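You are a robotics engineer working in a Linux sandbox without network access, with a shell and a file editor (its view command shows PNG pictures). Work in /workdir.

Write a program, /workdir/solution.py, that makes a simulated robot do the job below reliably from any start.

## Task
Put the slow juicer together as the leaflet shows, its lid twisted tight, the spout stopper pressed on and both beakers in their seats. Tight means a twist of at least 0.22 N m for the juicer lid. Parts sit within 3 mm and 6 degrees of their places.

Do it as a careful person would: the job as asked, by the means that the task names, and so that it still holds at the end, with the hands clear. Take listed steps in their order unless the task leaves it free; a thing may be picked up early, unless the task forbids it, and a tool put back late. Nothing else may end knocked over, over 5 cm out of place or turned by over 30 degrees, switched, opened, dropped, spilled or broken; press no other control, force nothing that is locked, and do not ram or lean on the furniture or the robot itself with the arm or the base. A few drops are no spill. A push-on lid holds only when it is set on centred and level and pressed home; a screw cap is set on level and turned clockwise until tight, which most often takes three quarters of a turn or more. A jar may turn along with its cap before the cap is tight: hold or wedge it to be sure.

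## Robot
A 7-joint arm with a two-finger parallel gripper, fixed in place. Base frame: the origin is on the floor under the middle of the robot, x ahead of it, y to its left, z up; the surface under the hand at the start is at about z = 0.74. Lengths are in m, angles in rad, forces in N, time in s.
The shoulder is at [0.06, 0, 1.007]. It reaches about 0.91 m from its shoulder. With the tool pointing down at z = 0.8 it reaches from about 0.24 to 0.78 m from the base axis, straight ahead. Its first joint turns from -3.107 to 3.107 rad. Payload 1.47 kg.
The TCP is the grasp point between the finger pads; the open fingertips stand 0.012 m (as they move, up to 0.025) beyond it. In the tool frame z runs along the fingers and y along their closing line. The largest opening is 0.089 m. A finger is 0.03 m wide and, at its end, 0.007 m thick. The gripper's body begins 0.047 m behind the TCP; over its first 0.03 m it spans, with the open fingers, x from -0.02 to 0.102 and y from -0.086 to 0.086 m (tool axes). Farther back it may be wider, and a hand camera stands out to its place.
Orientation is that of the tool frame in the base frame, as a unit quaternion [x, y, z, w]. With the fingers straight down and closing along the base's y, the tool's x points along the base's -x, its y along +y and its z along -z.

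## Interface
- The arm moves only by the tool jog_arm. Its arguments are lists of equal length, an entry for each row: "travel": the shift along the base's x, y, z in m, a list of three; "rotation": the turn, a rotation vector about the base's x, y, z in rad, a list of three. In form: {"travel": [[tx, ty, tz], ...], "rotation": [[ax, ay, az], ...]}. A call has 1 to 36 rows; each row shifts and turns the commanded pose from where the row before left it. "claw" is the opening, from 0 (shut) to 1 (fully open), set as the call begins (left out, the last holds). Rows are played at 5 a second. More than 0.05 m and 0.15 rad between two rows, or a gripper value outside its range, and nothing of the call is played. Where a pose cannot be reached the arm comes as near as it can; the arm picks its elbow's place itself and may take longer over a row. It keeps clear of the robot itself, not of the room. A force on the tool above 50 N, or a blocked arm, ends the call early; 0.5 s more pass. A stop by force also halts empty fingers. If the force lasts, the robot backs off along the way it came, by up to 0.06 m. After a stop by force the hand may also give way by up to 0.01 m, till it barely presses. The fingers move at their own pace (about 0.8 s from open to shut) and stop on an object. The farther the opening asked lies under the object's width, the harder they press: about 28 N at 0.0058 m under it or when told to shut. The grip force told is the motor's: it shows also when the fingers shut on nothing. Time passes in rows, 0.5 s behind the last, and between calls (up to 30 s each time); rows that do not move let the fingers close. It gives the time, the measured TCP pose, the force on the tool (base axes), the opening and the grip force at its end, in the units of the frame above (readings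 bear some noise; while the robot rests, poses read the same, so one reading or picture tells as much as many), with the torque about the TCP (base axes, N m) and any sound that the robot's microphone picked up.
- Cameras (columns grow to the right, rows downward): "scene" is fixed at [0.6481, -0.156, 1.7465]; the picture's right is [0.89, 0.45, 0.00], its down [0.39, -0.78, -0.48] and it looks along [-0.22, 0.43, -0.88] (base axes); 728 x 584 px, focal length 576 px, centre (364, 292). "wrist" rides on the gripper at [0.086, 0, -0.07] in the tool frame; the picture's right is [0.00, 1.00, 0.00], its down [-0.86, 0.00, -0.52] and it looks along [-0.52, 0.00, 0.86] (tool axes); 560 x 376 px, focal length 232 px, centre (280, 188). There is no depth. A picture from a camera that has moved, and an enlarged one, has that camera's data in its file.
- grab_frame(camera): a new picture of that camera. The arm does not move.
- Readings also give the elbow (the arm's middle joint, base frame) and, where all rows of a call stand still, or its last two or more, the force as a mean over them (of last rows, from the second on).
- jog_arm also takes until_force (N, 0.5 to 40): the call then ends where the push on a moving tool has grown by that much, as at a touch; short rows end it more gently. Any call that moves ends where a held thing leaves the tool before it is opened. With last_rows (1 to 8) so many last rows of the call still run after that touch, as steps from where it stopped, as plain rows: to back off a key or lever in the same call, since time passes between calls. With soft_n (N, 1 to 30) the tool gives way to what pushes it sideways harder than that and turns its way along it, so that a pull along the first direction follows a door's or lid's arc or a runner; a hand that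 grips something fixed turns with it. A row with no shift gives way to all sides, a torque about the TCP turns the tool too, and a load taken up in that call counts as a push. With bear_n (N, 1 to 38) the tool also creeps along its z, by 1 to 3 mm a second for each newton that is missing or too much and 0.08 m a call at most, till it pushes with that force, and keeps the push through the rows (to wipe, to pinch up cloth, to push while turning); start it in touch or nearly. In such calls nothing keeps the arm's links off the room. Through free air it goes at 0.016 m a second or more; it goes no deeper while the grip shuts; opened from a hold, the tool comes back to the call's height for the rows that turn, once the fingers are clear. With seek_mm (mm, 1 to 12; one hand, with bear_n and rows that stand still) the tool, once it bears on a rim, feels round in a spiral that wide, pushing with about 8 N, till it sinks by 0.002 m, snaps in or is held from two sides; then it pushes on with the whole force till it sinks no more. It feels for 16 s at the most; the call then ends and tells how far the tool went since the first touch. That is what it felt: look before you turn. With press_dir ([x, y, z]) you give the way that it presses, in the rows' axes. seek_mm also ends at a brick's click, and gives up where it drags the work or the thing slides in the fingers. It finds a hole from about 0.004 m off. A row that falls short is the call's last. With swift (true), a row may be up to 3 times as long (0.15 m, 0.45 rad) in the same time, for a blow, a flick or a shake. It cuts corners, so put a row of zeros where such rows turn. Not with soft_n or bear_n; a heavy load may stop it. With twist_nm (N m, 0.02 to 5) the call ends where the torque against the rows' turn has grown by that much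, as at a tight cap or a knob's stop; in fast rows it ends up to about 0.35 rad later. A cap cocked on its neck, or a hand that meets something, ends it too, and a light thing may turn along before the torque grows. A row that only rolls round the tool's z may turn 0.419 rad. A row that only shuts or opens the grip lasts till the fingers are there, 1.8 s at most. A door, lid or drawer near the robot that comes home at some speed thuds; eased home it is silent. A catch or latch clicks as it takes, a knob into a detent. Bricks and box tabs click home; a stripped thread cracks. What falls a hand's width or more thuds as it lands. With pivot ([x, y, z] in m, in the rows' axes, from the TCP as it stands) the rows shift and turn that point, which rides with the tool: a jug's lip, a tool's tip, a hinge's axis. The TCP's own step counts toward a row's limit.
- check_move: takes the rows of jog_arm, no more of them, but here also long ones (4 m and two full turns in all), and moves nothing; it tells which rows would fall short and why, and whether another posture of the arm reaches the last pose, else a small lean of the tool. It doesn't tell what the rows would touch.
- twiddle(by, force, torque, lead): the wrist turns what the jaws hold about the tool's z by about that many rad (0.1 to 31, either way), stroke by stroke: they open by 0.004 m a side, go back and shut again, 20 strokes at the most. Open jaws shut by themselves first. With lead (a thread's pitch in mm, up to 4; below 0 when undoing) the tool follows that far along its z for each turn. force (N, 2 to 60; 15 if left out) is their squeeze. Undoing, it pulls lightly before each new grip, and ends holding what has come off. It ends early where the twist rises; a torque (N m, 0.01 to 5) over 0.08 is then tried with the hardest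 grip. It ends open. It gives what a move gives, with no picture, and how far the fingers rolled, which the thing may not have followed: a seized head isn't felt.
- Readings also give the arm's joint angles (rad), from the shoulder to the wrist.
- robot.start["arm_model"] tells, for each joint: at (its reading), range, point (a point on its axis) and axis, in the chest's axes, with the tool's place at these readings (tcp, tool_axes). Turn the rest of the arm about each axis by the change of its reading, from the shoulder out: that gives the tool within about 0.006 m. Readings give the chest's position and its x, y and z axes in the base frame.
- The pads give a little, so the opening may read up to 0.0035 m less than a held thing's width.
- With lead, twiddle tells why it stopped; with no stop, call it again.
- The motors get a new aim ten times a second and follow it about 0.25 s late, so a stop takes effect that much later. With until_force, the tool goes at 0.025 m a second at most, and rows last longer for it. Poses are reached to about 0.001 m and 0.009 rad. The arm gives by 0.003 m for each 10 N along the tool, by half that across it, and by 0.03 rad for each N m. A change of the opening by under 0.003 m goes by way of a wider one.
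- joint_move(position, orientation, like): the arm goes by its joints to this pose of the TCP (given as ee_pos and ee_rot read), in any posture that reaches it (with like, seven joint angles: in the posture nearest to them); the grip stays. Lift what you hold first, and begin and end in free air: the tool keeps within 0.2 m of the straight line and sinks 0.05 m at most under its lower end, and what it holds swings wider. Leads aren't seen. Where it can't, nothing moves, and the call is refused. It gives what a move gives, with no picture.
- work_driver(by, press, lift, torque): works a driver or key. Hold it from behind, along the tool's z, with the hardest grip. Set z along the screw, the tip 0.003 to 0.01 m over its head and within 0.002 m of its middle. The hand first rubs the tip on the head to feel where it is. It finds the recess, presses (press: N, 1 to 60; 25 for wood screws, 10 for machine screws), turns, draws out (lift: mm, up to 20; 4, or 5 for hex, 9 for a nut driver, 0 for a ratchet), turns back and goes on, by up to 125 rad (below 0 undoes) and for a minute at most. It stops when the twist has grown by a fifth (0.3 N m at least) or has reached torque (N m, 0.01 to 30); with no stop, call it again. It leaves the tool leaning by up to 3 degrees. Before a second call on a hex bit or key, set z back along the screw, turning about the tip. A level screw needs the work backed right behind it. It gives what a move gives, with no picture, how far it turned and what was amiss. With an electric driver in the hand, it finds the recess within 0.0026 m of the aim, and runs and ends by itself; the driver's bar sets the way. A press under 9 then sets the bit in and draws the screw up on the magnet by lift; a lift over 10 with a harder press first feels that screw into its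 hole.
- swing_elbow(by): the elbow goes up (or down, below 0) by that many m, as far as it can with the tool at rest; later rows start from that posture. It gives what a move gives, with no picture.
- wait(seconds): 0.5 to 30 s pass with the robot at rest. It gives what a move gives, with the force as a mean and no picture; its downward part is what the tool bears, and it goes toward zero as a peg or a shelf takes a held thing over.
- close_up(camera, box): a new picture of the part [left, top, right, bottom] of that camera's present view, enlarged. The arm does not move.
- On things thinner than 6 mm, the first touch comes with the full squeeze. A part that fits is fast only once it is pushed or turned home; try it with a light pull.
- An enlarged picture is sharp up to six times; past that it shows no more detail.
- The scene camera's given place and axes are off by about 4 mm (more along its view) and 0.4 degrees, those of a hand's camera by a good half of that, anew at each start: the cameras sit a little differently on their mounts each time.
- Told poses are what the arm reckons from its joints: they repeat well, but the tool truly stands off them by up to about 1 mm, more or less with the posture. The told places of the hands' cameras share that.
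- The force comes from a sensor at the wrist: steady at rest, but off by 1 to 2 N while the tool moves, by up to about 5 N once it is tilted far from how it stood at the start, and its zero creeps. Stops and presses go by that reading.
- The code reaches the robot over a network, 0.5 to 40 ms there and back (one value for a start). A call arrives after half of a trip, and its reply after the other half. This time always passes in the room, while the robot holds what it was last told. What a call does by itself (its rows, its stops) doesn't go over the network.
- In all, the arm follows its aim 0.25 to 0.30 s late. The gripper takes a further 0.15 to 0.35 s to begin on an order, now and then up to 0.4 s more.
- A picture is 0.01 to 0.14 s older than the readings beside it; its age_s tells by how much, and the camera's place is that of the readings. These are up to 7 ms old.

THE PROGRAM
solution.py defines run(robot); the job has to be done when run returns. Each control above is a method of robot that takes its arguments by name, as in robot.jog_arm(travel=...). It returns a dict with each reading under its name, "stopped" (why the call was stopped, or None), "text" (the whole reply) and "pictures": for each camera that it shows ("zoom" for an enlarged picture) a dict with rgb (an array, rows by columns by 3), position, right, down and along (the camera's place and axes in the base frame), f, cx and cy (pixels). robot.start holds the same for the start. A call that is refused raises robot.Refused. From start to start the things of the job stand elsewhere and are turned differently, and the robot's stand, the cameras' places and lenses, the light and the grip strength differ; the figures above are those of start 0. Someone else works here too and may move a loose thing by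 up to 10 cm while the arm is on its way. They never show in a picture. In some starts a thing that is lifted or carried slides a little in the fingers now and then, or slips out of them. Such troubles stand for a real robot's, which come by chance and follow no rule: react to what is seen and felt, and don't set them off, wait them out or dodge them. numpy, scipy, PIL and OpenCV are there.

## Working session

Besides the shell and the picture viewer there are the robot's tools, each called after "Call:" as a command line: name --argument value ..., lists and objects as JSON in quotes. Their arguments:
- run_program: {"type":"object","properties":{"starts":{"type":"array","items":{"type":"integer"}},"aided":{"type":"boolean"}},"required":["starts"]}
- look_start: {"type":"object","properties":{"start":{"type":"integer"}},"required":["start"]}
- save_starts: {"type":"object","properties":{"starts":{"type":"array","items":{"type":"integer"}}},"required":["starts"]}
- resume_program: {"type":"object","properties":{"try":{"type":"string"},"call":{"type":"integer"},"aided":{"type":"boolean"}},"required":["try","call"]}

Start 0 reads:
t: 0.0
ee_pos: [0.1508, 0.4071, 1.0656]
ee_rot: [0.0, 1.0, 0.0, 0.0]
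wrist_force: [0.0, 0.0, 0.0]
moment: [0.0, 0.0, 0.0]
finger_gap: 0.0887
finger_force: 0.2
joint angles: [1.339, -0.211, 0.01, 1.981, 0.002, 1.37, -1.792]
elbow: [0.057, -0.0091, 1.305]
chest position: [0.0001, -0.0, 1.0071]
chest axes: [[1.0, 0.0, 0.0], [0.0, 1.0, 0.0], [0.0, 0.0, 1.0]]
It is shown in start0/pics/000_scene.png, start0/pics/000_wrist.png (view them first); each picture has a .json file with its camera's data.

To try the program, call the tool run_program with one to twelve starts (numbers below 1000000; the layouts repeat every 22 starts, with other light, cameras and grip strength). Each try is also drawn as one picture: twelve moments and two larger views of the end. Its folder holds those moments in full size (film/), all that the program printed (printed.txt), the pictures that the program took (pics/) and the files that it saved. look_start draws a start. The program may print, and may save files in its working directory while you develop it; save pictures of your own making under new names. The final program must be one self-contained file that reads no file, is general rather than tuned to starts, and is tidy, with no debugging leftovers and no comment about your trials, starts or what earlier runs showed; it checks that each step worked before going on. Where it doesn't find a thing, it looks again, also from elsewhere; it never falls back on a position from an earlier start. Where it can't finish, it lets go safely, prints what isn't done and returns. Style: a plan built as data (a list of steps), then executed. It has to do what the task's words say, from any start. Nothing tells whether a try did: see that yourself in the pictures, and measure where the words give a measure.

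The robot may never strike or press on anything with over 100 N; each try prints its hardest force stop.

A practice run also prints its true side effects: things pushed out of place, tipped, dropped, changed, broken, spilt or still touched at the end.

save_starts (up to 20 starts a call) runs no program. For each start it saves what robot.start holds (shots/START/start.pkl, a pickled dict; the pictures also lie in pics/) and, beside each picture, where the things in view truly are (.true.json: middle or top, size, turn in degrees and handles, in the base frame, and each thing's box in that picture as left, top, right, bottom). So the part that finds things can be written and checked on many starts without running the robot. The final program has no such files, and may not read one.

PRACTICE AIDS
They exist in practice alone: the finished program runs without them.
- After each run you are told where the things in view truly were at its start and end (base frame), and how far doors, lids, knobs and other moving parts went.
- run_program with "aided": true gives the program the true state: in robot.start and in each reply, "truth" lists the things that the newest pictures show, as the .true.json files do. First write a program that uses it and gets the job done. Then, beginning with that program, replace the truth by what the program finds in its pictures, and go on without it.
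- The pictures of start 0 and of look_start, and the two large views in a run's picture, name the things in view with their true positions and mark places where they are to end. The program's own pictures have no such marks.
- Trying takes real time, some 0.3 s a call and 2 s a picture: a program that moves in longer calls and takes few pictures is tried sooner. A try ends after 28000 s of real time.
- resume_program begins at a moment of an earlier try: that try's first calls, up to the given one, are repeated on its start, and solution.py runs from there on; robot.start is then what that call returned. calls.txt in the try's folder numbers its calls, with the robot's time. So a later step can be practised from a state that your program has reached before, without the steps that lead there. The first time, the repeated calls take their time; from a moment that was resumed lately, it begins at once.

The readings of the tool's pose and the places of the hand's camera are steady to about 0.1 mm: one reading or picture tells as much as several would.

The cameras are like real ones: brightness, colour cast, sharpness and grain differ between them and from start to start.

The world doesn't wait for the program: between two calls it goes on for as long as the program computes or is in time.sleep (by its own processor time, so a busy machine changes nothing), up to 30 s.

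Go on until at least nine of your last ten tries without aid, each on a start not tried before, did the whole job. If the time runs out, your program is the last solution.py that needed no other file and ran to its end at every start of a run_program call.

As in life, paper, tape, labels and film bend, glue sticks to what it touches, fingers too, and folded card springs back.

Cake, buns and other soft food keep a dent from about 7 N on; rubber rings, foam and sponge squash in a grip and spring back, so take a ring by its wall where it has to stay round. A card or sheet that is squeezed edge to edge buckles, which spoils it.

```bash
cd /workdir; ls -laR . | head -50; cat start0/pics/*.json; nproc; free -g; python3 -c "import cv2, scipy, numpy; print(cv2.__version__, scipy.__version__, numpy.__version__)"; pip list 2>/dev/null
```

```text
.:
total 16
drwxr-xr-x  4 agent agent 4096 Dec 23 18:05 .
drwxr-xr-x 22 root  root  4096 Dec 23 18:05 ..
drwxr-xr-x  2 agent agent 4096 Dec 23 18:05 pics
drwxr-xr-x  3 agent agent 4096 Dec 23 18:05 start0

./pics:
total 8
drwxr-xr-x 2 agent agent 4096 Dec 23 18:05 .
drwxr-xr-x 4 agent agent 4096 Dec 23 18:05 ..

./start0:
total 12
drwxr-xr-x 3 agent agent 4096 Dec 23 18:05 .
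drwxr-xr-x 4 agent agent 4096 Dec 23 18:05 ..
drwxr-xr-x 2 agent agent 4096 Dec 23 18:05 pics

./start0/pics:
total 916
drwxr-xr-x 2 agent agent   4096 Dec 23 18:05 .
drwxr-xr-x 3 agent agent   4096 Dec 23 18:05 ..
-rw-r--r-- 1 agent agent    197 Jan  1  1970 000_scene.json
-rw-r--r-- 1 agent agent 573291 Jan  1  1970 000_scene.png
-rw-r--r-- 1 agent agent    194 Jan  1  1970 000_wrist.json
-rw-r--r-- 1 agent agent 346241 Jan  1  1970 000_wrist.png
{"position": [0.6481, -0.156, 1.7465], "right": [0.8926, 0.4508, 0.0], "down": [0.3948, -0.7818, -0.4826], "along": [-0.2175, 0.4307, -0.8759], "f": 576.3, "cx": 364.0, "cy": 292.0, "age_s": 0.066}{"position": [0.064, 0.4077, 1.1345], "right": [0.0004, 1.0, 0.0022], "down": [0.8556, -0.0015, 0.5176], "along": [0.5176, 0.0017, -0.8556], "f": 232.0, "cx": 280.0, "cy": 188.0, "age_s": 0.043}2
               total        used        free      shared  buff/cache   available
Mem:               3           0           3           0           0           3
Swap:              0           0           0
4.12.0 1.16.1 2.3.5
```

View /workdir/start0/pics/000_scene.png

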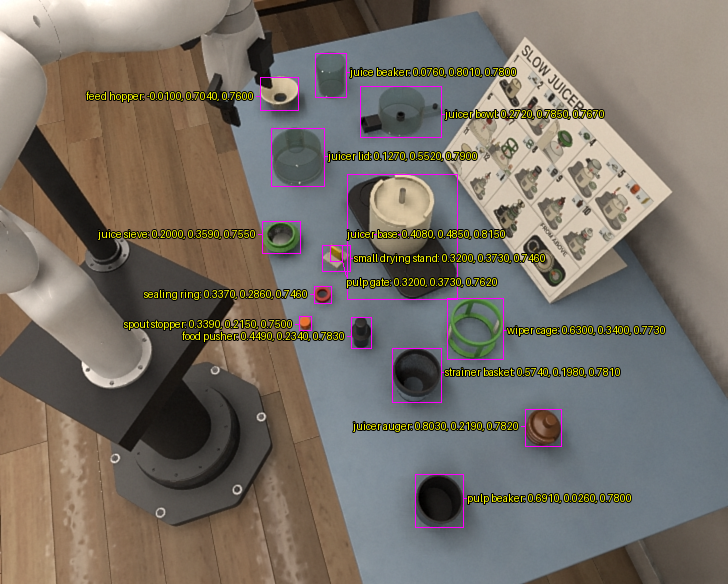

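View /workdir/start0/pics/000_wrist.png

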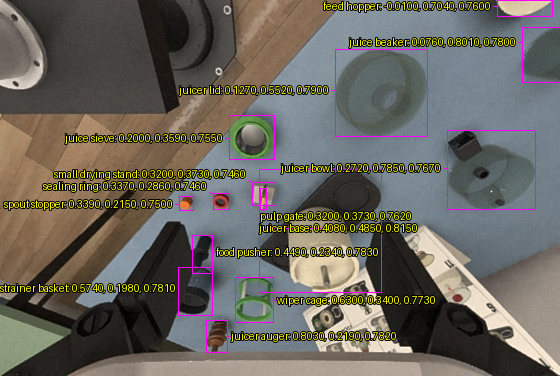

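Call:
save_starts --starts '[0,1,2,3,4,5,6,7,8,9,10,11,12,13,14,15,16,17,18,19]'

```text
shots/0: start.pkl, pics/000_scene.true.json, pics/000_wrist.true.json
shots/1: start.pkl, pics/000_scene.true.json, pics/000_wrist.true.json
shots/2: start.pkl, pics/000_scene.true.json, pics/000_wrist.true.json
shots/3: start.pkl, pics/000_scene.true.json, pics/000_wrist.true.json
shots/4: start.pkl, pics/000_scene.true.json, pics/000_wrist.true.json
shots/5: start.pkl, pics/000_scene.true.json, pics/000_wrist.true.json
shots/6: start.pkl, pics/000_scene.true.json, pics/000_wrist.true.json
shots/7: start.pkl, pics/000_scene.true.json, pics/000_wrist.true.json
shots/8: start.pkl, pics/000_scene.true.json, pics/000_wrist.true.json
shots/9: start.pkl, pics/000_scene.true.json, pics/000_wrist.true.json
shots/10: start.pkl, pics/000_scene.true.json, pics/000_wrist.true.json
shots/11: start.pkl, pics/000_scene.true.json, pics/000_wrist.true.json
shots/12: start.pkl, pics/000_scene.true.json, pics/000_wrist.true.json
shots/13: start.pkl, pics/000_scene.true.json, pics/000_wrist.true.json
shots/14: start.pkl, pics/000_scene.true.json, pics/000_wrist.true.json
shots/15: start.pkl, pics/000_scene.true.json, pics/000_wrist.true.json
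shots/16: start.pkl, pics/000_scene.true.json, pics/000_wrist.true.json
shots/17: start.pkl, pics/000_scene.true.json, pics/000_wrist.true.json
shots/18: start.pkl, pics/000_scene.true.json, pics/000_wrist.true.json
shots/19: start.pkl, pics/000_scene.true.json, pics/000_wrist.true.json
```

```bash
cd /workdir; cat > solution.py <<'EOF'
import numpy as np
def run(robot):
    s = robot.start
    print({k:(v if k not in('pictures',) else list(v)) for k,v in s.items()})
    print([a for a in dir(robot) if not a.startswith('_')])
    r = robot.close_up(camera='scene', box=[430,30,690,310])
    print(r['text'])
    print({k:(v if k!='rgb' else v.shape) for k,v in r['pictures']['zoom'].items()})
    for box in ([460,40,600,160],[530,100,680,230],[440,110,580,240],[490,180,630,310],[340,165,470,305],[350,70,450,150],[250,40,360,200],[250,210,380,350],[380,285,510,410],[400,390,580,540]):
        robot.close_up(camera='scene', box=box)
EOF
```

```text
(no output)
```

Call:
run_program --starts '[0]' --aided true

```text
start 0: the program ran to its end; ended at 1 s after 11 calls; force stops 0; side effects: none; picture: runs/002_start0/film.png
truly, at the start (base frame, m): juicer base middle [0.408, 0.485, 0.815], turned 143.0 degrees; juice beaker middle [0.076, 0.801, 0.78], turned -113.0 degrees; pulp beaker middle [0.691, 0.026, 0.78], turned -23.0 degrees; juice sieve middle [0.2, 0.359, 0.755], turned 164.0 degrees; juicer bowl middle [0.272, 0.785, 0.767], turned 44.0 degrees; pulp gate middle [0.32, 0.373, 0.762], turned -12.0 degrees; sealing ring middle [0.337, 0.286, 0.746], turned 58.0 degrees; wiper cage middle [0.63, 0.34, 0.773], turned 34.0 degrees; strainer basket middle [0.574, 0.198, 0.781], turned -15.0 degrees; juicer auger middle [0.803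, 0.219, 0.782], turned 117.0 degrees; feed hopper middle [-0.01, 0.704, 0.76], turned -136.0 degrees; food pusher middle [0.449, 0.234, 0.783], turned -171.0 degrees; spout stopper middle [0.339, 0.215, 0.75], turned 170.0 degrees; juicer lid middle [0.127, 0.552, 0.79], turned 50.0 degrees; small drying stand middle [0.32, 0.373, 0.746], turned -12.0 degrees
truly, at the end (base frame, m): juicer base middle [0.408, 0.485, 0.815], turned 143.0 degrees; juice beaker middle [0.076, 0.801, 0.78], turned -113.0 degrees; pulp beaker middle [0.691, 0.026, 0.78], turned -23.0 degrees; juice sieve middle [0.2, 0.359, 0.755], turned 164.0 degrees; juicer bowl middle [0.272, 0.785, 0.767], turned 44.0 degrees; pulp gate middle [0.32, 0.373, 0.762], turned -12.0 degrees; sealing ring middle [0.337, 0.286, 0.746], turned 58.0 degrees; wiper cage middle [0.63, 0.34, 0.773], turned 34.0 degrees; strainer basket middle [0.574, 0.198, 0.781], turned -15.0 degrees; juicer auger middle [0.803, 0.219, 0.782], turned 117.0 degrees; feed hopper middle [-0.01, 0.704, 0.76], turned -136.0 degrees; food pusher middle [0.449, 0.234, 0.783], turned -171.0 degrees; spout stopper middle [0.339, 0.215, 0.75], turned 170.0 degrees; juicer lid middle [0.127, 0.552, 0.79], turned 50.0 degrees; small drying stand middle [0.32, 0.373, 0.746], turned -12.0 degrees
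, 0.004, 0.036], 'yaw': -12.0, 'tilt': 0, 'foot_top_z': [0.744, 0.78]}, {'name': 'sealing ring', 'centre': [0.337, 0.286, 0.746], 'size': [0.032, 0.032, 0.012], 'yaw': 58.0, 'tilt': 0, 'foot_top_z': [0.74, 0.752]}, {'name': 'wiper cage', 'centre': [0.63, 0.34, 0.773], 'size': [0.094, 0.094, 0.066], 'yaw': 34.0, 'tilt': 0, 'foot_top_z': [0.74, 0.806]}, {'name': 'strainer basket', 'centre': [0.574, 0.198, 0.781], 'size': [0.082, 0.082, 0.082], 'yaw': -15.0, 'tilt': 0, 'foot_top_z': [0.74, 0.822]}, {'name': 'juicer auger', 'centre': [0.803, 0.219, 0.782], 'size': [0.065, 0.064, 0.084], 'yaw': 117.0, 'tilt': 0, 'foot_top_z': [0.74, 0.824]}, {'name': 'feed hopper', 'centre': [-0.01, 0.704, 0.76], 'size': [0.09, 0.09, 0.04], 'yaw': -136.0, 'tilt': 0, 'foot_top_z': [0.74, 0.78]}, {'name': 'food pusher', 'centre': [0.449, 0.234, 0.783], 'size': [0.038, 0.038, 0.086], 'yaw': -171.0, 'tilt': 0, 'foot_top_z': [0.74, 0.826]}, {'name': 'spout stopper', 'centre': [0.339, 0.215, 0.75], 'size': [0.021, 0.021, 0.02], 'yaw': 170.0, 'tilt': 0, 'foot_top_z': [0.74, 0.76]}, {'name': 'juicer lid', 'centre': [0.127, 0.552, 0.79], 'size': [0.114, 0.114, 0.1], 'yaw': 50.0, 'tilt': 0, 'foot_top_z': [0.74, 0.84]}, {'name': 'small drying stand', 'centre': [0.32, 0.373, 0.746], 'size': [0.04, 0.04, 0.013], 'yaw': -12.0, 'tilt': 0, 'foot_top_z': [0.74, 0.753]}], 'pictures': ['scene', 'wrist'], 'arm_model': {'at': [1.33919, -0.21049, 0.011, 1.98095, 0.00192, 1.37078, -1.79176], 'range': [[-3.05433, 3.05433], [-2.02458, 2.05949], [-3.05433, 3.05433], [-0.05236, 3.15905], [-3.05433, 3.05433], [-1.65806, 3.10669], [-3.05433, 3.05433]], 'point': [[0.06, 0.0, 0.0], [0.06, 0.0, 0.0], [0.0459, -0.0596, 0.2865], [0.0572, -0.0095, 0.2975], [0.1341, 0.3331, 0.3055], [0.1341, 0.3331, 0.3055], [0.1508, 0.4072, 0.2085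]], 'axis': [[0.0, 0.0, 1.0], [-0.9733, 0.2296, 0.0], [-0.048, -0.2033, 0.9779], [-0.9757, 0.2191, -0.0023], [0.2151, 0.9562, -0.1984], [-0.9756, 0.2194, -0.0004], [0.0004, 0.0001, -1.0]], 'slides': [False, False, False, False, False, False, False], 'tcp': [0.1508, 0.4073, 0.0587], 'tool_axes': [[-1.0, 0.0003, -0.0004], [0.0003, 1.0, 0.0001], [0.0004, 0.0001, -1.0]]}}
['Refused', 'start']
2.09 times; it has an f, cx and cy of its own
{'position': array([ 0.6481, -0.156 ,  1.7465]), 'right': array([0.8926, 0.4508, 0.    ]), 'down': array([ 0.3948, -0.7818, -0.4826]), 'along': array([-0.2175,  0.4307, -0.8759]), 'f': 1202.1, 'cx': -31.2, 'cy': 546.5, 'age_s': 0.096, 'rgb': (584, 728, 3)}
```

```bash
cd /workdir; ls -R runs; cat runs/002_start0/printed.txt | head -c 3000; echo; cat runs/002_start0/calls.txt; cat shots/0/pics/000_scene.true.json; ls shots/0/pics
```

```text
runs:
002_start0

runs/002_start0:
calls.txt
film
film.png
pics
printed.txt
solution.py

runs/002_start0/film:
00_0s.png
01_0s.png
02_0s.png
03_0s.png
04_0s.png
05_0s.png
06_1s.png
07_1s.png
08_1s.png
09_1s.png
10_1s.png
11_1s.png

runs/002_start0/pics:
000_scene.json
000_scene.png
000_wrist.json
000_wrist.png
001_zoom.json
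001_zoom.png
002_zoom.json
002_zoom.png
003_zoom.json
003_zoom.png
004_zoom.json
004_zoom.png
005_zoom.json
005_zoom.png
006_zoom.json
006_zoom.png
007_zoom.json
007_zoom.png
008_zoom.json
008_zoom.png
009_zoom.json
009_zoom.png
010_zoom.json
010_zoom.png
011_zoom.json
011_zoom.png
{'stopped': None, 'text': 't: 0.0\nee_pos: [0.1508, 0.4071, 1.0656]\nee_rot: [0.0, 1.0, 0.0, 0.0]\nwrist_force: [0.0, 0.0, 0.0]\nmoment: [0.0, 0.0, 0.0]\nfinger_gap: 0.0887\nfinger_force: 0.2\njoint angles: [1.339, -0.211, 0.01, 1.981, 0.002, 1.37, -1.792]\nelbow: [0.057, -0.0091, 1.305]\nchest position: [0.0001, -0.0, 1.0071]\nchest axes: [[1.0, 0.0, 0.0], [0.0, 1.0, 0.0], [0.0, 0.0, 1.0]]', 't': 0.0, 'ee_pos': [0.1508, 0.4071, 1.0656], 'ee_rot': [0.0, 1.0, 0.0, 0.0], 'wrist_force': [0.0, 0.0, 0.0], 'moment': [0.0, 0.0, 0.0], 'finger_gap': 0.0887, 'finger_force': 0.2, 'joint angles': [1.339, -0.211, 0.01, 1.981, 0.002, 1.37, -1.792], 'elbow': [0.057, -0.0091, 1.305], 'chest position': [0.0001, -0.0, 1.0071], 'chest axes': [[1.0, 0.0, 0.0], [0.0, 1.0, 0.0], [0.0, 0.0, 1.0]], 'truth': [{'name': 'juicer base', 'centre': [0.408, 0.485, 0.815], 'size': [0.304, 0.128, 0.151], 'yaw': 143.0, 'tilt': 0, 'foot_top_z': [0.74, 0.891]}, {'name': 'juice beaker', 'centre': [0.076, 0.801, 0.78], 'size': [0.072, 0.072, 0.08], 'yaw': -113.0, 'tilt': 0, 'foot_top_z': [0.74, 0.82]}, {'name': 'pulp beaker', 'centre': [0.691, 0.026, 0.78], 'size': [0.072, 0.072, 0.08], 'yaw': -23.0, 'tilt': 0, 'foot_top_z': [0.74, 0.82]}, {'name': 'juice sieve', 'centre': [0.2, 0.359, 0.755], 'size': [0.076, 0.076, 0.031], 'yaw': 164.0, 'tilt': 0, 'foot_top_z': [0.74, 0.771]}, {'name': 'juicer bowl', 'centre': [0.272, 0.785, 0.767], 'size': [0.192, 0.106, 0.055], 'yaw': 44.0, 'tilt': 0, 'foot_top_z': [0.74, 0.795]}, {'name': 'pulp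 gate', 'centre': [0.32, 0.373, 0.762], 'size': [0.026, 0.004, 0.036], 'yaw': -12.0, 'tilt': 0, 'foot_top_z': [0.744, 0.78]}, {'name': 'sealing ring', 'centre': [0.337, 0.286, 0.746], 'size': [0.032, 0.032, 0.012], 'yaw': 58.0, 'tilt': 0, 'foot_top_z': [0.74, 0.752]}, {'name': 'wiper cage', 'centre': [0.63, 0.34, 0.773], 'size': [0.094, 0.094, 0.066], 'yaw': 34.0, 'tilt': 0, 'foot_top_z': [0.74, 0.806]}, {'name': 'strainer basket', 'centre': [0.574, 0.198, 0.781], 'size': [0.082, 0.082, 0.082], 'yaw': -15.0, 'tilt': 0, 'foot_top_z': [0.74, 0.822]}, {'name': 'juicer auger', 'centre': [0.803, 0.219, 0.782], 'size': [0.065, 0.064, 0.084], 'yaw': 117.0, 'tilt': 0, 'foot_top_z': [0.74, 0.824]}, {'name': 'feed hopper', 'centre': [-0.01, 0.704, 0.76], 'size': [0.09, 0.09, 0.04], 'yaw': -136.0, 'tilt': 0, 'foot_top_z': [0.74, 0.78]}, {'name': 'food pusher', 'centre': [0.449, 0.234, 0.783], 'size': [0.038, 0.038, 0.086], 'yaw': -171.0, 'tilt': 0, 'foot_top_z': [0.74, 0.826]}, {'name': 'spout stopper', 'centre': [0.339, 0.215, 0.75], 'size': [0.021, 0.021, 0.02], 'yaw': 170.0, 'tilt': 0, 'foot_top_z': [0.74, 0.76]}, {'name': 'juicer lid', 'centre': [0.127, 0.552, 0.79], 'size': [0.114, 0.114, 0.1], 'yaw': 50.0, 'tilt': 0, 'foot_top_z': [0.74, 0.84]}, {'name': 'small drying stand', 'centre': [0.32, 0.373, 0.746], 'size': [0.04, 0.04, 0.013], 'yaw': -12.0, 'tilt': 0, 'foot_top_z': [0.74, 0.753]}], 'pictures': ['scene', 'wrist'], 'arm_model': {'at': [1.33919, -0.21049, 0
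1 0.0 s close_up
2 0.1 s close_up
3 0.1 s close_up
4 0.2 s close_up
5 0.2 s close_up
6 0.3 s close_up
7 0.3 s close_up
8 0.4 s close_up
9 0.4 s close_up
10 0.5 s close_up
11 0.5 s close_up
{"time_s": 0.0, "things": [{"name": "juicer base", "centre": [0.408, 0.485, 0.815], "size": [0.304, 0.128, 0.151], "yaw": 143.0, "tilt": 0, "foot_top_z": [0.74, 0.891], "box": [347, 174, 457, 299]}, {"name": "juice beaker", "centre": [0.076, 0.801, 0.78], "size": [0.072, 0.072, 0.08], "yaw": -113.0, "tilt": 0, "foot_top_z": [0.74, 0.82], "box": [315, 53, 346, 97]}, {"name": "pulp beaker", "centre": [0.691, 0.026, 0.78], "size": [0.072, 0.072, 0.08], "yaw": -23.0, "tilt": 0, "foot_top_z": [0.74, 0.82], "box": [415, 474, 463, 527]}, {"name": "juice sieve", "centre": [0.2, 0.359, 0.755], "size": [0.076, 0.076, 0.031], "yaw": 164.0, "tilt": 0, "foot_top_z": [0.74, 0.771], "box": [262, 221, 300, 253]}, {"name": "juicer bowl", "centre": [0.272, 0.785, 0.767], "size": [0.192, 0.106, 0.055], "yaw": 44.0, "tilt": 0, "foot_top_z": [0.74, 0.795], "box": [360, 86, 441, 137]}, {"name": "pulp gate", "centre": [0.32, 0.373, 0.762], "size": [0.026, 0.004, 0.036], "yaw": -12.0, "tilt": 0, "foot_top_z": [0.744, 0.78], "box": [330, 245, 342, 261]}, {"name": "sealing ring", "centre": [0.337, 0.286, 0.746], "size": [0.032, 0.032, 0.012], "yaw": 58.0, "tilt": 0, "foot_top_z": [0.74, 0.752], "box": [314, 286, 331, 303]}, {"name": "wiper cage", "centre": [0.63, 0.34, 0.773], "size": [0.094, 0.094, 0.066], "yaw": 34.0, "tilt": 0, "foot_top_z": [0.74, 0.806], "box": [447, 298, 503, 359]}, {"name": "strainer basket", "centre": [0.574, 0.198, 0.781], "size": [0.082, 0.082, 0.082], "yaw": -15.0, "tilt": 0, "foot_top_z": [0.74, 0.822], "box": [392, 348, 441, 402]}, {"name": "juicer auger", "centre": [0.803, 0.219,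 0.782], "size": [0.065, 0.064, 0.084], "yaw": 117.0, "tilt": 0, "foot_top_z": [0.74, 0.824], "box": [525, 409, 561, 446]}, {"name": "feed hopper", "centre": [-0.01, 0.704, 0.76], "size": [0.09, 0.09, 0.04], "yaw": -136.0, "tilt": 0, "foot_top_z": [0.74, 0.78], "box": [260, 77, 298, 110]}, {"name": "food pusher", "centre": [0.449, 0.234, 0.783], "size": [0.038, 0.038, 0.086], "yaw": -171.0, "tilt": 0, "foot_top_z": [0.74, 0.826], "box": [351, 317, 371, 348]}, {"name": "spout stopper", "centre": [0.339, 0.215, 0.75], "size": [0.021, 0.021, 0.02], "yaw": 170.0, "tilt": 0, "foot_top_z": [0.74, 0.76], "box": [299, 316, 311, 330]}, {"name": "juicer lid", "centre": [0.127, 0.552, 0.79], "size": [0.114, 0.114, 0.1], "yaw": 50.0, "tilt": 0, "foot_top_z": [0.74, 0.84], "box": [271, 128, 324, 186]}, {"name": "small drying stand", "centre": [0.32, 0.373, 0.746], "size": [0.04, 0.04, 0.013], "yaw": -12.0, "tilt": 0, "foot_top_z": [0.74, 0.753], "box": [322, 245, 350, 271]}]}000_scene.json
000_scene.png
000_scene.true.json
000_wrist.json
000_wrist.png
000_wrist.true.json
```

View /workdir/runs/002_start0/pics/001_zoom.png

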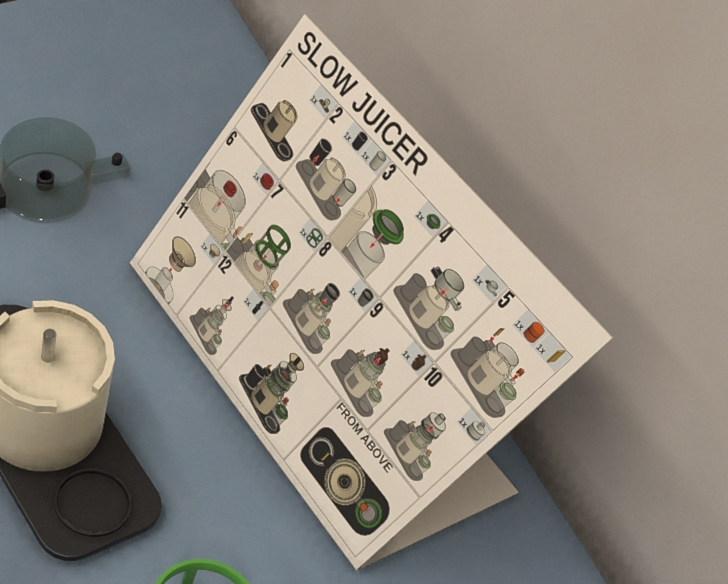

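View /workdir/runs/002_start0/film.png

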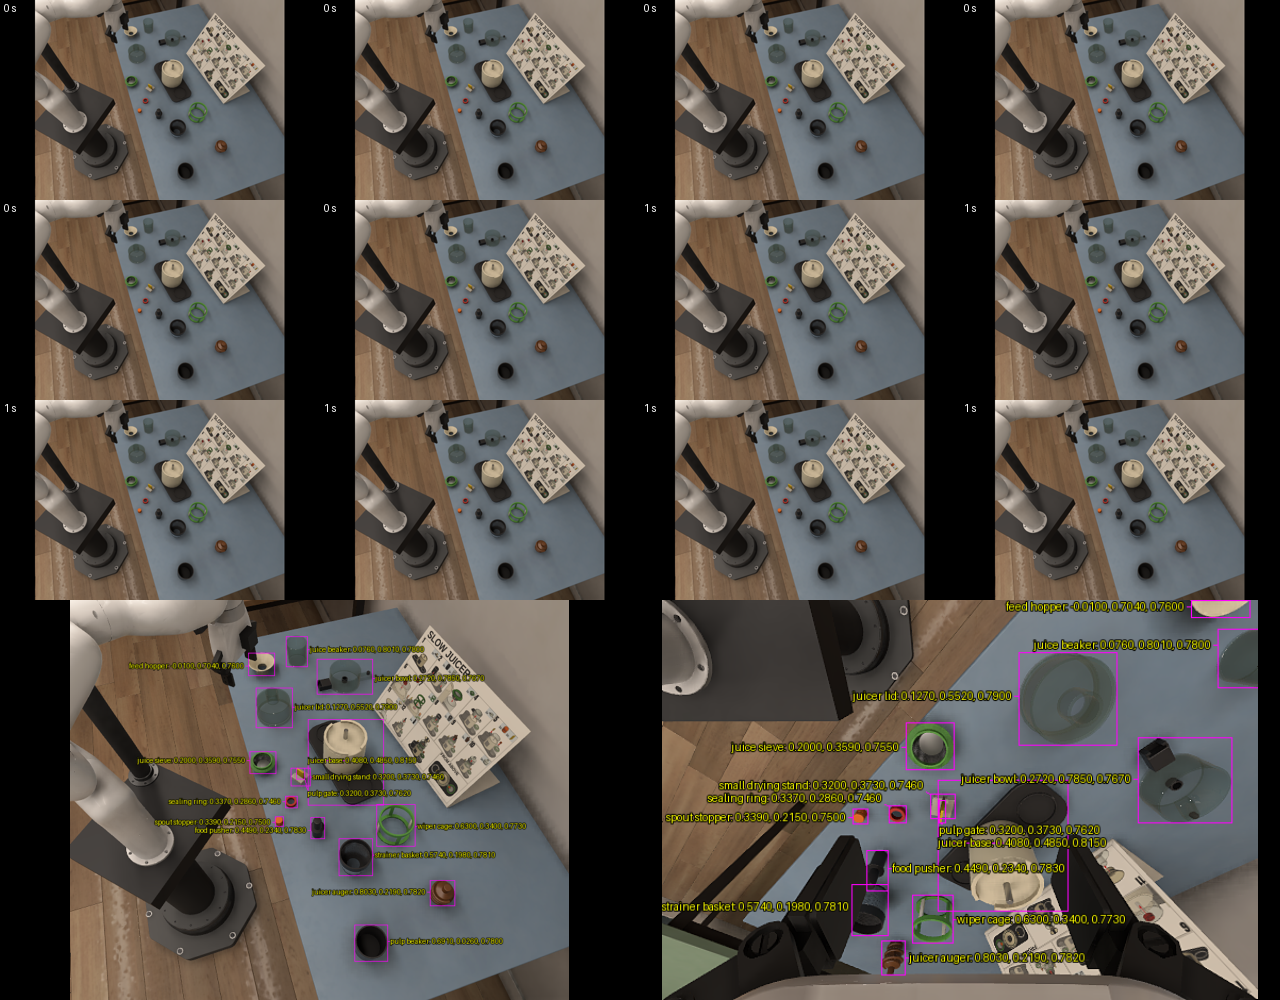

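```bash
cd /workdir; mkdir -p tmp; cat > mont.py <<'EOF'
import sys, cv2, numpy as np
def mont(files, out, cols=2, scale=1.0, label=True):
    ims=[cv2.imread(f) if isinstance(f,str) else f for f in files]
    h=max(i.shape[0] for i in ims); w=max(i.shape[1] for i in ims)
    rows=(len(ims)+cols-1)//cols
    M=np.zeros((rows*h,cols*w,3),np.uint8)
    for k,i in enumerate(ims):
        r,c=divmod(k,cols); M[r*h:r*h+i.shape[0],c*w:c*w+i.shape[1]]=i
        if label and isinstance(files[k],str): cv2.putText(M,'/'.join(files[k].split('/')[-3:]),(c*w+4,r*h+16),0,0.5,(0,255,255),1)
    if scale!=1: M=cv2.resize(M,None,fx=scale,fy=scale,interpolation=cv2.INTER_AREA if scale<1 else cv2.INTER_CUBIC)
    cv2.imwrite(out,M)
if __name__=='__main__':
    mont(sys.argv[4:],sys.argv[1],int(sys.argv[2]),float(sys.argv[3]))
EOF
python3 mont.py tmp/a.png 3 0.85 shots/{1,2,3,4,5,6}/pics/000_scene.png
python3 mont.py tmp/b.png 3 0.85 runs/002_start0/pics/0{06,07,08,09,10,11}_zoom.png
python3 - <<'EOF'
import json,pickle,numpy as np
for s in range(20):
    d=pickle.load(open(f'/workdir/shots/{s}/start.pkl','rb'))
    t=json.load(open(f'/workdir/shots/{s}/pics/000_scene.true.json'))['things']
    print(s,d['ee_pos'],d['ee_rot'],d['chest position'],d['pictures']['scene']['position'],d['pictures']['scene']['f'],d['pictures']['wrist']['f'],len(t),[(x['centre'],x['size'],x['yaw']) for x in t if x['name']=='juicer base'])
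EOF
```

```text
0 [0.1508, 0.4071, 1.0656] [0.0, 1.0, 0.0, 0.0] [0.0001, -0.0, 1.0071] [ 0.6481 -0.156   1.7465] 576.3 232.0 15 [([0.408, 0.485, 0.815], [0.304, 0.128, 0.151], 143.0)]
1 [0.1724, 0.3639, 1.0301] [0.0, 1.0, 0.0, -0.001] [0.0, 0.0001, 1.007] [ 0.31   -0.2574  1.7479] 597.7 232.0 15 [([0.444, 0.395, 0.815], [0.304, 0.128, 0.151], -40.0)]
2 [0.3853, 0.37, 1.0808] [0.0, 1.0, 0.0, 0.001] [-0.0001, -0.0001, 1.0069] [-0.416   0.6022  1.452 ] 637.9 232.0 16 [([0.523, 0.393, 0.815], [0.304, 0.128, 0.151], -30.0)]
3 [0.3816, 0.0855, 1.0569] [0.001, 1.0, -0.001, -0.001] [0.0002, 0.0, 1.0068] [-0.4173  0.841   1.9548] 751.3 232.0 15 [([0.476, 0.466, 0.815], [0.304, 0.128, 0.151], -55.0)]
4 [0.4499, 0.2877, 1.0451] [0.0, 1.0, 0.0, 0.0] [0.0, 0.0001, 1.0071] [ 0.6983 -0.4732  1.5514] 670.3 232.0 16 [([0.462, 0.378, 0.815], [0.304, 0.128, 0.151], -45.0)]
5 [0.3148, 0.4295, 1.0479] [0.0, 1.0, 0.001, 0.0] [0.0, 0.0001, 1.0071] [ 0.6492 -0.2418  1.6779] 677.2 232.0 16 [([0.432, 0.38, 0.815], [0.304, 0.128, 0.151], -37.0)]
6 [0.1699, 0.4913, 1.0488] [0.0, 1.0, 0.0, 0.0] [0.0, -0.0, 1.0071] [ 0.6497 -0.1733  1.7727] 557.8 232.0 15 [([0.481, 0.433, 0.815], [0.304, 0.128, 0.151], -56.0)]
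7 [0.2735, 0.3652, 1.0982] [0.0, 1.0, 0.0, 0.0] [-0.0001, -0.0001, 1.0071] [ 0.8322 -0.6318  1.7248] 802.3 232.0 15 [([0.476, 0.505, 0.815], [0.304, 0.128, 0.151], -44.0)]
8 [0.1899, 0.4197, 1.1033] [0.001, 1.0, 0.0, 0.0] [0.0, 0.0, 1.0069] [-0.4665  0.3717  1.5154] 641.7 232.0 15 [([0.41, 0.539, 0.815], [0.304, 0.128, 0.151], -47.0)]
9 [0.2307, 0.4653, 1.0761] [0.0, 1.0, 0.0, 0.0] [-0.0, -0.0001, 1.0068] [ 0.5872 -0.359   1.6665] 712.8 232.0 14 [([0.485, 0.333, 0.815], [0.304, 0.128, 0.151], -45.0)]
10 [0.3622, 0.148, 1.0228] [0.0, 1.0, 0.0, 0.0] [-0.0, -0.0, 1.0072] [ 0.6622 -0.2116  1.7311] 647.1 232.0 15 [([0.541, 0.483, 0.815], [0.304, 0.128, 0.151], 150.0)]
11 [0.4267, -0.0403, 1.0355] [0.0, 1.0, 0.0, 0.0] [-0.0002, -0.0001, 1.0069] [-0.2246  0.4788  1.7453] 512.6 232.0 15 [([0.482, 0.344, 0.815], [0.304, 0.128, 0.151], -38.0)]
12 [0.3877, 0.055, 1.0511] [0.0, 1.0, 0.0, 0.0] [-0.0, -0.0, 1.007] [-0.7622  0.7107  2.1977] 802.3 232.0 15 [([0.374, 0.429, 0.815], [0.304, 0.128, 0.151], -44.0)]
13 [0.1888, 0.4156, 1.1186] [0.0, 1.0, -0.001, -0.001] [-0.0001, 0.0001, 1.0072] [ 0.4419 -0.3408  1.4973] 713.9 232.0 15 [([0.479, 0.479, 0.815], [0.304, 0.128, 0.151], -53.0)]
14 [0.276, 0.3471, 1.0506] [0.0, 1.0, 0.0, 0.0] [0.0001, 0.0, 1.007] [ 0.5239 -0.3279  1.6161] 689.1 232.0 15 [([0.355, 0.468, 0.815], [0.304, 0.128, 0.151], -47.0)]
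15 [0.4369, -0.0344, 1.0811] [0.0, 1.0, 0.0, 0.001] [0.0001, 0.0, 1.0071] [-0.204   0.4455  1.6984] 636.4 232.0 15 [([0.459, 0.362, 0.815], [0.304, 0.128, 0.151], -51.0)]
16 [0.4242, 0.0368, 1.0337] [0.001, 1.0, 0.002, 0.0] [-0.0, 0.0001, 1.007] [-0.2977  0.7035  1.5793] 580.5 232.0 15 [([0.438, 0.39, 0.815], [0.304, 0.128, 0.151], 142.0)]
17 [0.4062, 0.2215, 1.0278] [0.001, 1.0, 0.0, 0.0] [-0.0001, -0.0, 1.0072] [-0.5209  0.7009  1.4846] 567.3 232.0 15 [([0.319, 0.499, 0.815], [0.304, 0.128, 0.151], -57.0)]
18 [0.4025, 0.2285, 1.071] [0.0, 1.0, 0.0, 0.0] [-0.0001, -0.0001, 1.0069] [ 0.6242 -0.3473  1.6446] 637.5 232.0 15 [([0.486, 0.37, 0.815], [0.304, 0.128, 0.151], -45.0)]
19 [0.3848, 0.0724, 1.1286] [-0.002, 1.0, -0.001, -0.003] [0.0, 0.0002, 1.0071] [ 0.8087 -0.3748  1.4997] 655.3 232.0 15 [([0.481, 0.382, 0.815], [0.304, 0.128, 0.151], -45.0)]
```

View /workdir/tmp/a.png

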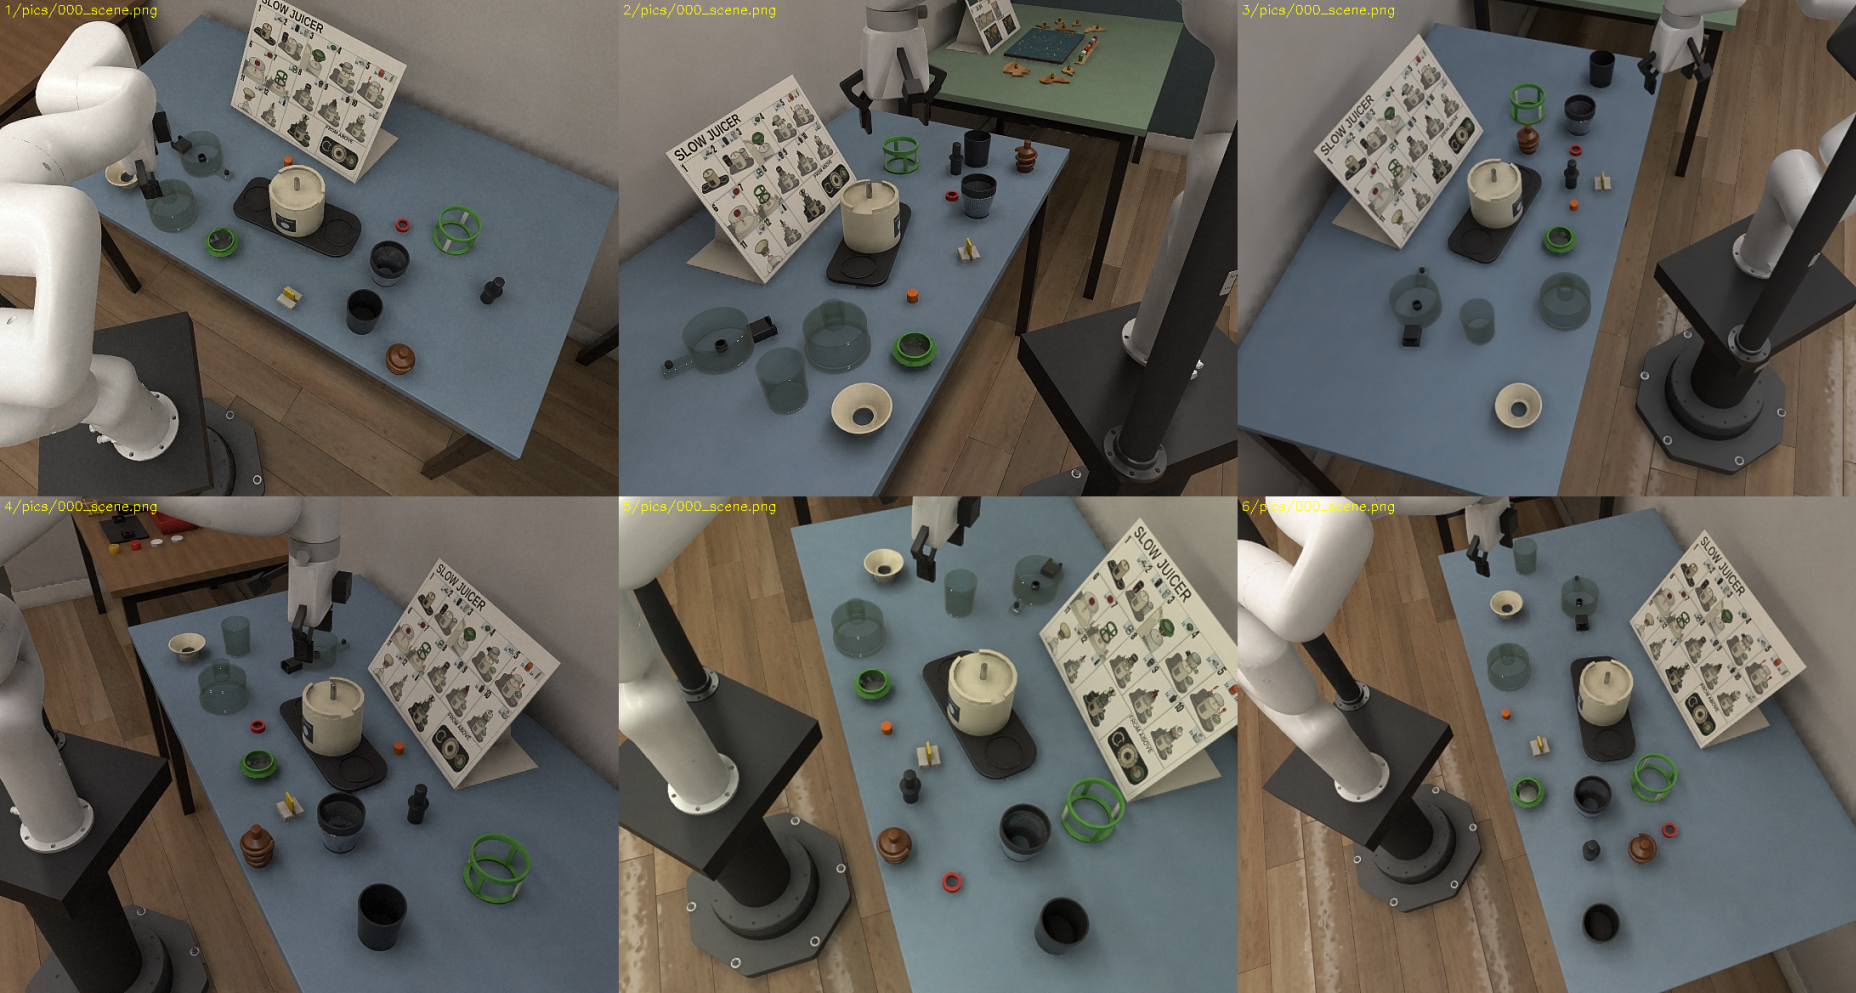

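View /workdir/tmp/b.png

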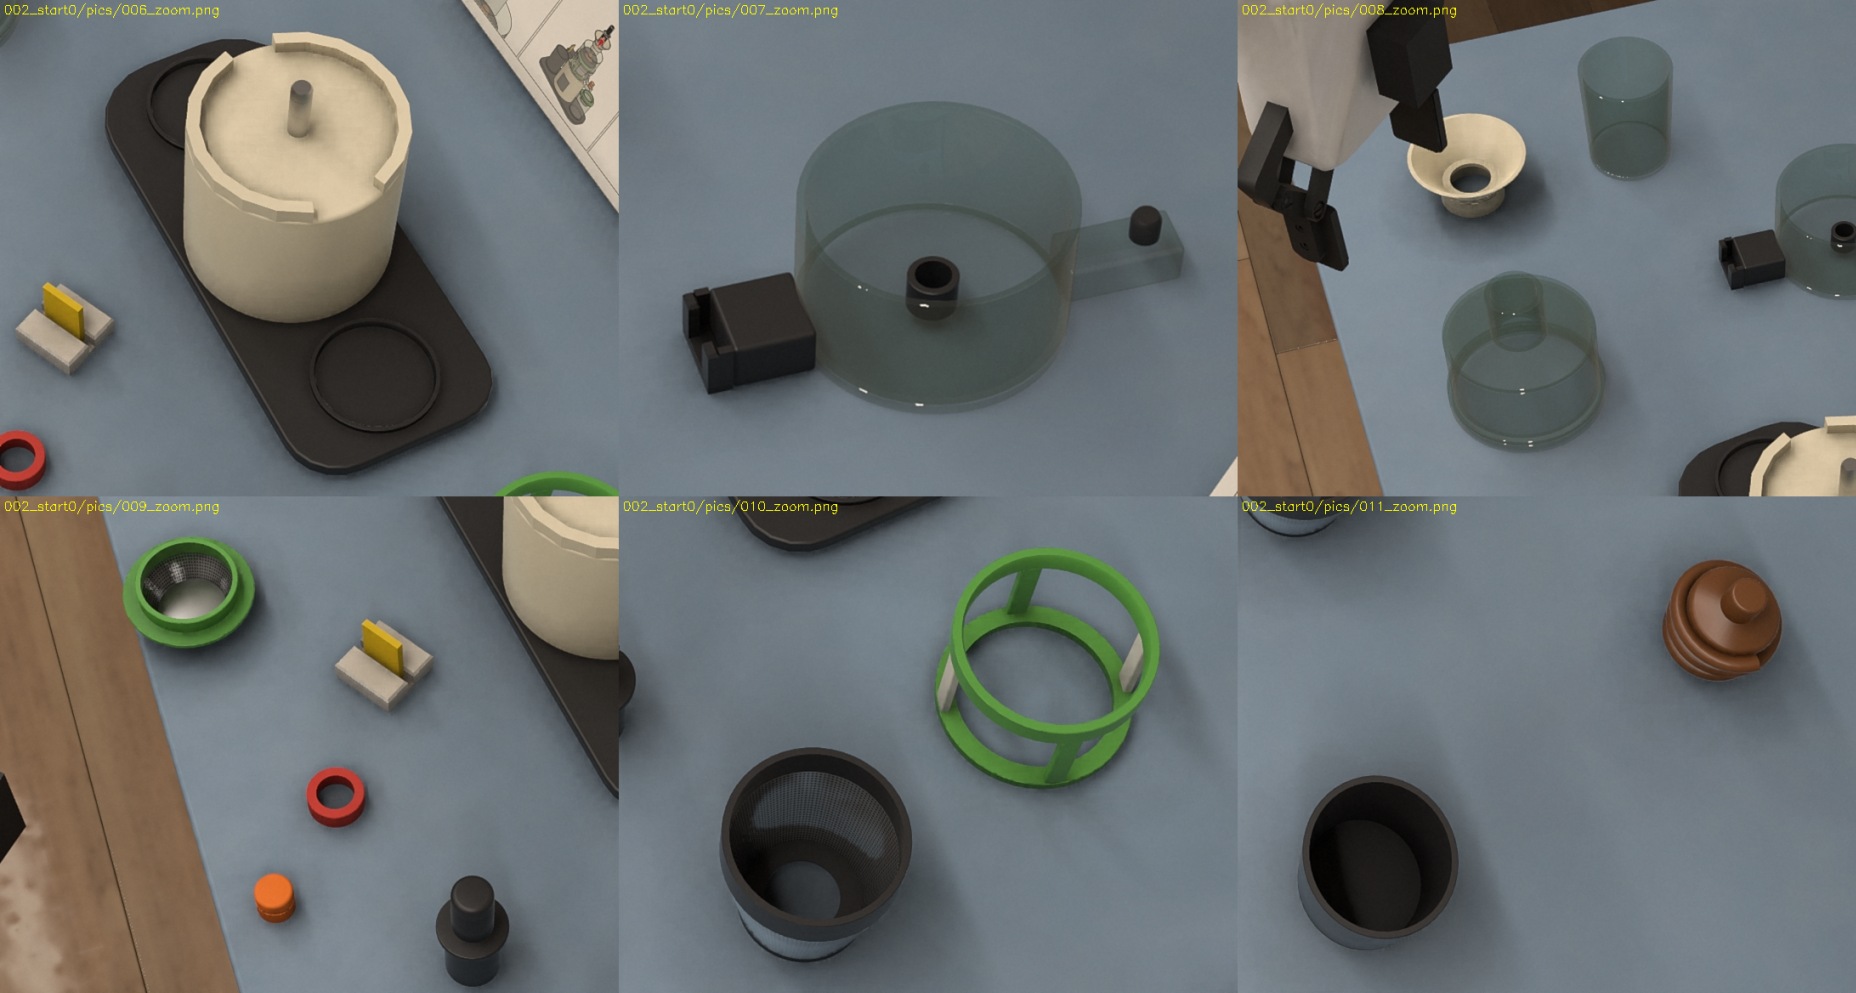

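```bash
cd /workdir; cat > solution.py <<'EOF'
import numpy as np
def run(robot):
    for y in range(0,200,80):
        for x in range(260,480,100):
            robot.close_up(camera='scene', box=[x,y,x+120,y+96])
EOF
python3 - <<'EOF'
import json,pickle,numpy as np
for s in range(20):
    t=json.load(open(f'/workdir/shots/{s}/pics/000_scene.true.json'))['things']
    t+=json.load(open(f'/workdir/shots/{s}/pics/000_wrist.true.json'))['things']
    d={x['name']:x for x in t}
    if s==0: d0=d; print(*[(k,v['size']) for k,v in d.items()],sep='\n')
    print(s,[(k,v) for k,v in d.items() if k not in d0],[(k,v['size'],v['tilt']) for k,v in d.items() if k in d0 and (np.abs(np.array(v['size'])-d0[k]['size']).max()>0.0015 or v['tilt'])], set(d0)-set(d))
EOF
```

```text
('juicer base', [0.304, 0.128, 0.151])
('juice beaker', [0.072, 0.072, 0.08])
('pulp beaker', [0.072, 0.072, 0.08])
('juice sieve', [0.076, 0.076, 0.031])
('juicer bowl', [0.192, 0.106, 0.055])
('pulp gate', [0.026, 0.004, 0.036])
('sealing ring', [0.032, 0.032, 0.012])
('wiper cage', [0.094, 0.094, 0.066])
('strainer basket', [0.082, 0.082, 0.082])
('juicer auger', [0.065, 0.064, 0.084])
('feed hopper', [0.09, 0.09, 0.04])
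('food pusher', [0.038, 0.038, 0.086])
('spout stopper', [0.021, 0.021, 0.02])
('juicer lid', [0.114, 0.114, 0.1])
('small drying stand', [0.04, 0.04, 0.013])
0 [] [] set()
1 [] [] set()
2 [('slow juicer leaflet', {'name': 'slow juicer leaflet', 'centre': [0.675, 0.571, 0.873], 'size': [0.42, 0.193, 0.265], 'yaw': -40.0, 'tilt': 0, 'foot_top_z': [0.74, 1.005], 'box': [276, 145, 560, 372]})] [] set()
3 [] [] set()
4 [('slow juicer leaflet', {'name': 'slow juicer leaflet', 'centre': [0.674, 0.545, 0.873], 'size': [0.42, 0.193, 0.265], 'yaw': -52.0, 'tilt': 0, 'foot_top_z': [0.74, 1.005], 'box': [294, 125, 560, 376]})] [] set()
5 [('slow juicer leaflet', {'name': 'slow juicer leaflet', 'centre': [0.673, 0.548, 0.873], 'size': [0.42, 0.193, 0.265], 'yaw': -45.0, 'tilt': 0, 'foot_top_z': [0.74, 1.005], 'box': [242, 188, 520, 355]})] [] set()
6 [] [] set()
7 [] [] set()
8 [] [] set()
9 [] [] {'small drying stand'}
10 [] [] set()
11 [] [] set()
12 [] [] set()
13 [] [] set()
14 [] [] set()
15 [] [] set()
16 [] [] set()
17 [] [] set()
18 [] [] set()
19 [] [] set()
```

Call:
run_program --starts '[1]'

```text
start 1: the program ran to its end; ended at 0 s after 9 calls; force stops 0; side effects: none; picture: runs/003_start1/film.png
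truly, at the start (base frame, m): juicer base middle [0.444, 0.395, 0.815], turned -40.0 degrees; juice beaker middle [0.143, 0.738, 0.78], turned -142.0 degrees; pulp beaker middle [0.518, 0.111, 0.78], turned -141.0 degrees; juice sieve middle [0.26, 0.358, 0.755], turned 179.0 degrees; juicer bowl middle [0.25, 0.617, 0.767], turned -51.0 degrees; pulp gate middle [0.382, 0.194, 0.762], turned -49.0 degrees; sealing ring middle [0.678, 0.315, 0.746], turned -88.0 degrees; wiper cage middle [0.783, 0.26, 0.773], turned -138.0 degrees; strainer basket middle [0.6, 0.203, 0.781], turned -117.0 degrees; juicer auger middle [0.562, 0.002, 0.782], turned 90.0 degrees; feed hopper middle [0.063, 0.597, 0.76], turned -150.0 degrees; food pusher middle [0.798, 0.097, 0.783], turned 17.0 degrees; spout stopper middle [0.457, 0.56, 0.75], turned 101.0 degrees; juicer lid middle [0.164, 0.477, 0.79], turned -144.0 degrees; small drying stand middle [0.382, 0.194, 0.746], turned -49.0 degrees
truly, at the end (base frame, m): juicer base middle [0.444, 0.395, 0.815], turned -40.0 degrees; juice beaker middle [0.143, 0.738, 0.78], turned -142.0 degrees; pulp beaker middle [0.518, 0.111, 0.78], turned -141.0 degrees; juice sieve middle [0.26, 0.358, 0.755], turned 179.0 degrees; juicer bowl middle [0.25, 0.617, 0.767], turned -51.0 degrees; pulp gate middle [0.382, 0.194, 0.762], turned -49.0 degrees; sealing ring middle [0.678, 0.315, 0.746], turned -88.0 degrees; wiper cage middle [0.783, 0.26, 0.773], turned -138.0 degrees; strainer basket middle [0.6, 0.203, 0.781], turned -117.0 degrees; juicer auger middle [0.562, 0.002, 0.782], turned 90.0 degrees; feed hopper middle [0.063, 0.597, 0.76], turned -150.0 degrees; food pusher middle [0.798, 0.097, 0.783], turned 17.0 degrees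; spout stopper middle [0.457, 0.56, 0.75], turned 101.0 degrees; juicer lid middle [0.164, 0.477, 0.79], turned -144.0 degrees; small drying stand middle [0.382, 0.194, 0.746], turned -49.0 degrees
```

```bash
cd /workdir; cat > tmp/st.py <<'EOF'
import cv2,json,glob,numpy as np
c0=json.load(open('runs/003_start1/pics/000_scene.json'))
# corners of leaflet in scene px (tl,tr,br,bl)
src=np.float32([[300,-22],[479,75],[418,215],[271,124]])
W,H=2000,1500
dst=np.float32([[0,0],[W,0],[W,H],[0,H]])
Hm=cv2.getPerspectiveTransform(src,dst)
out=np.zeros((H,W,3),np.uint8)
for f in sorted(glob.glob('runs/003_start1/pics/*zoom.png')):
    c=json.load(open(f[:-3]+'json')); im=cv2.imread(f)
    s=c0['f']/c['f']
    A=np.array([[s,0,c0['cx']-s*c['cx']],[0,s,c0['cy']-s*c['cy']],[0,0,1]])
    w=cv2.warpPerspective(im,Hm@A,(W,H),flags=cv2.INTER_CUBIC); m=cv2.warpPerspective(np.ones(im.shape[:2],np.uint8),Hm@A,(W,H))
    m=cv2.erode(m,np.ones((9,9)))
    out[m>0]=w[m>0]
cv2.imwrite('tmp/leaf.png',out)
EOF
python3 tmp/st.py
```

```text
(no output)
```

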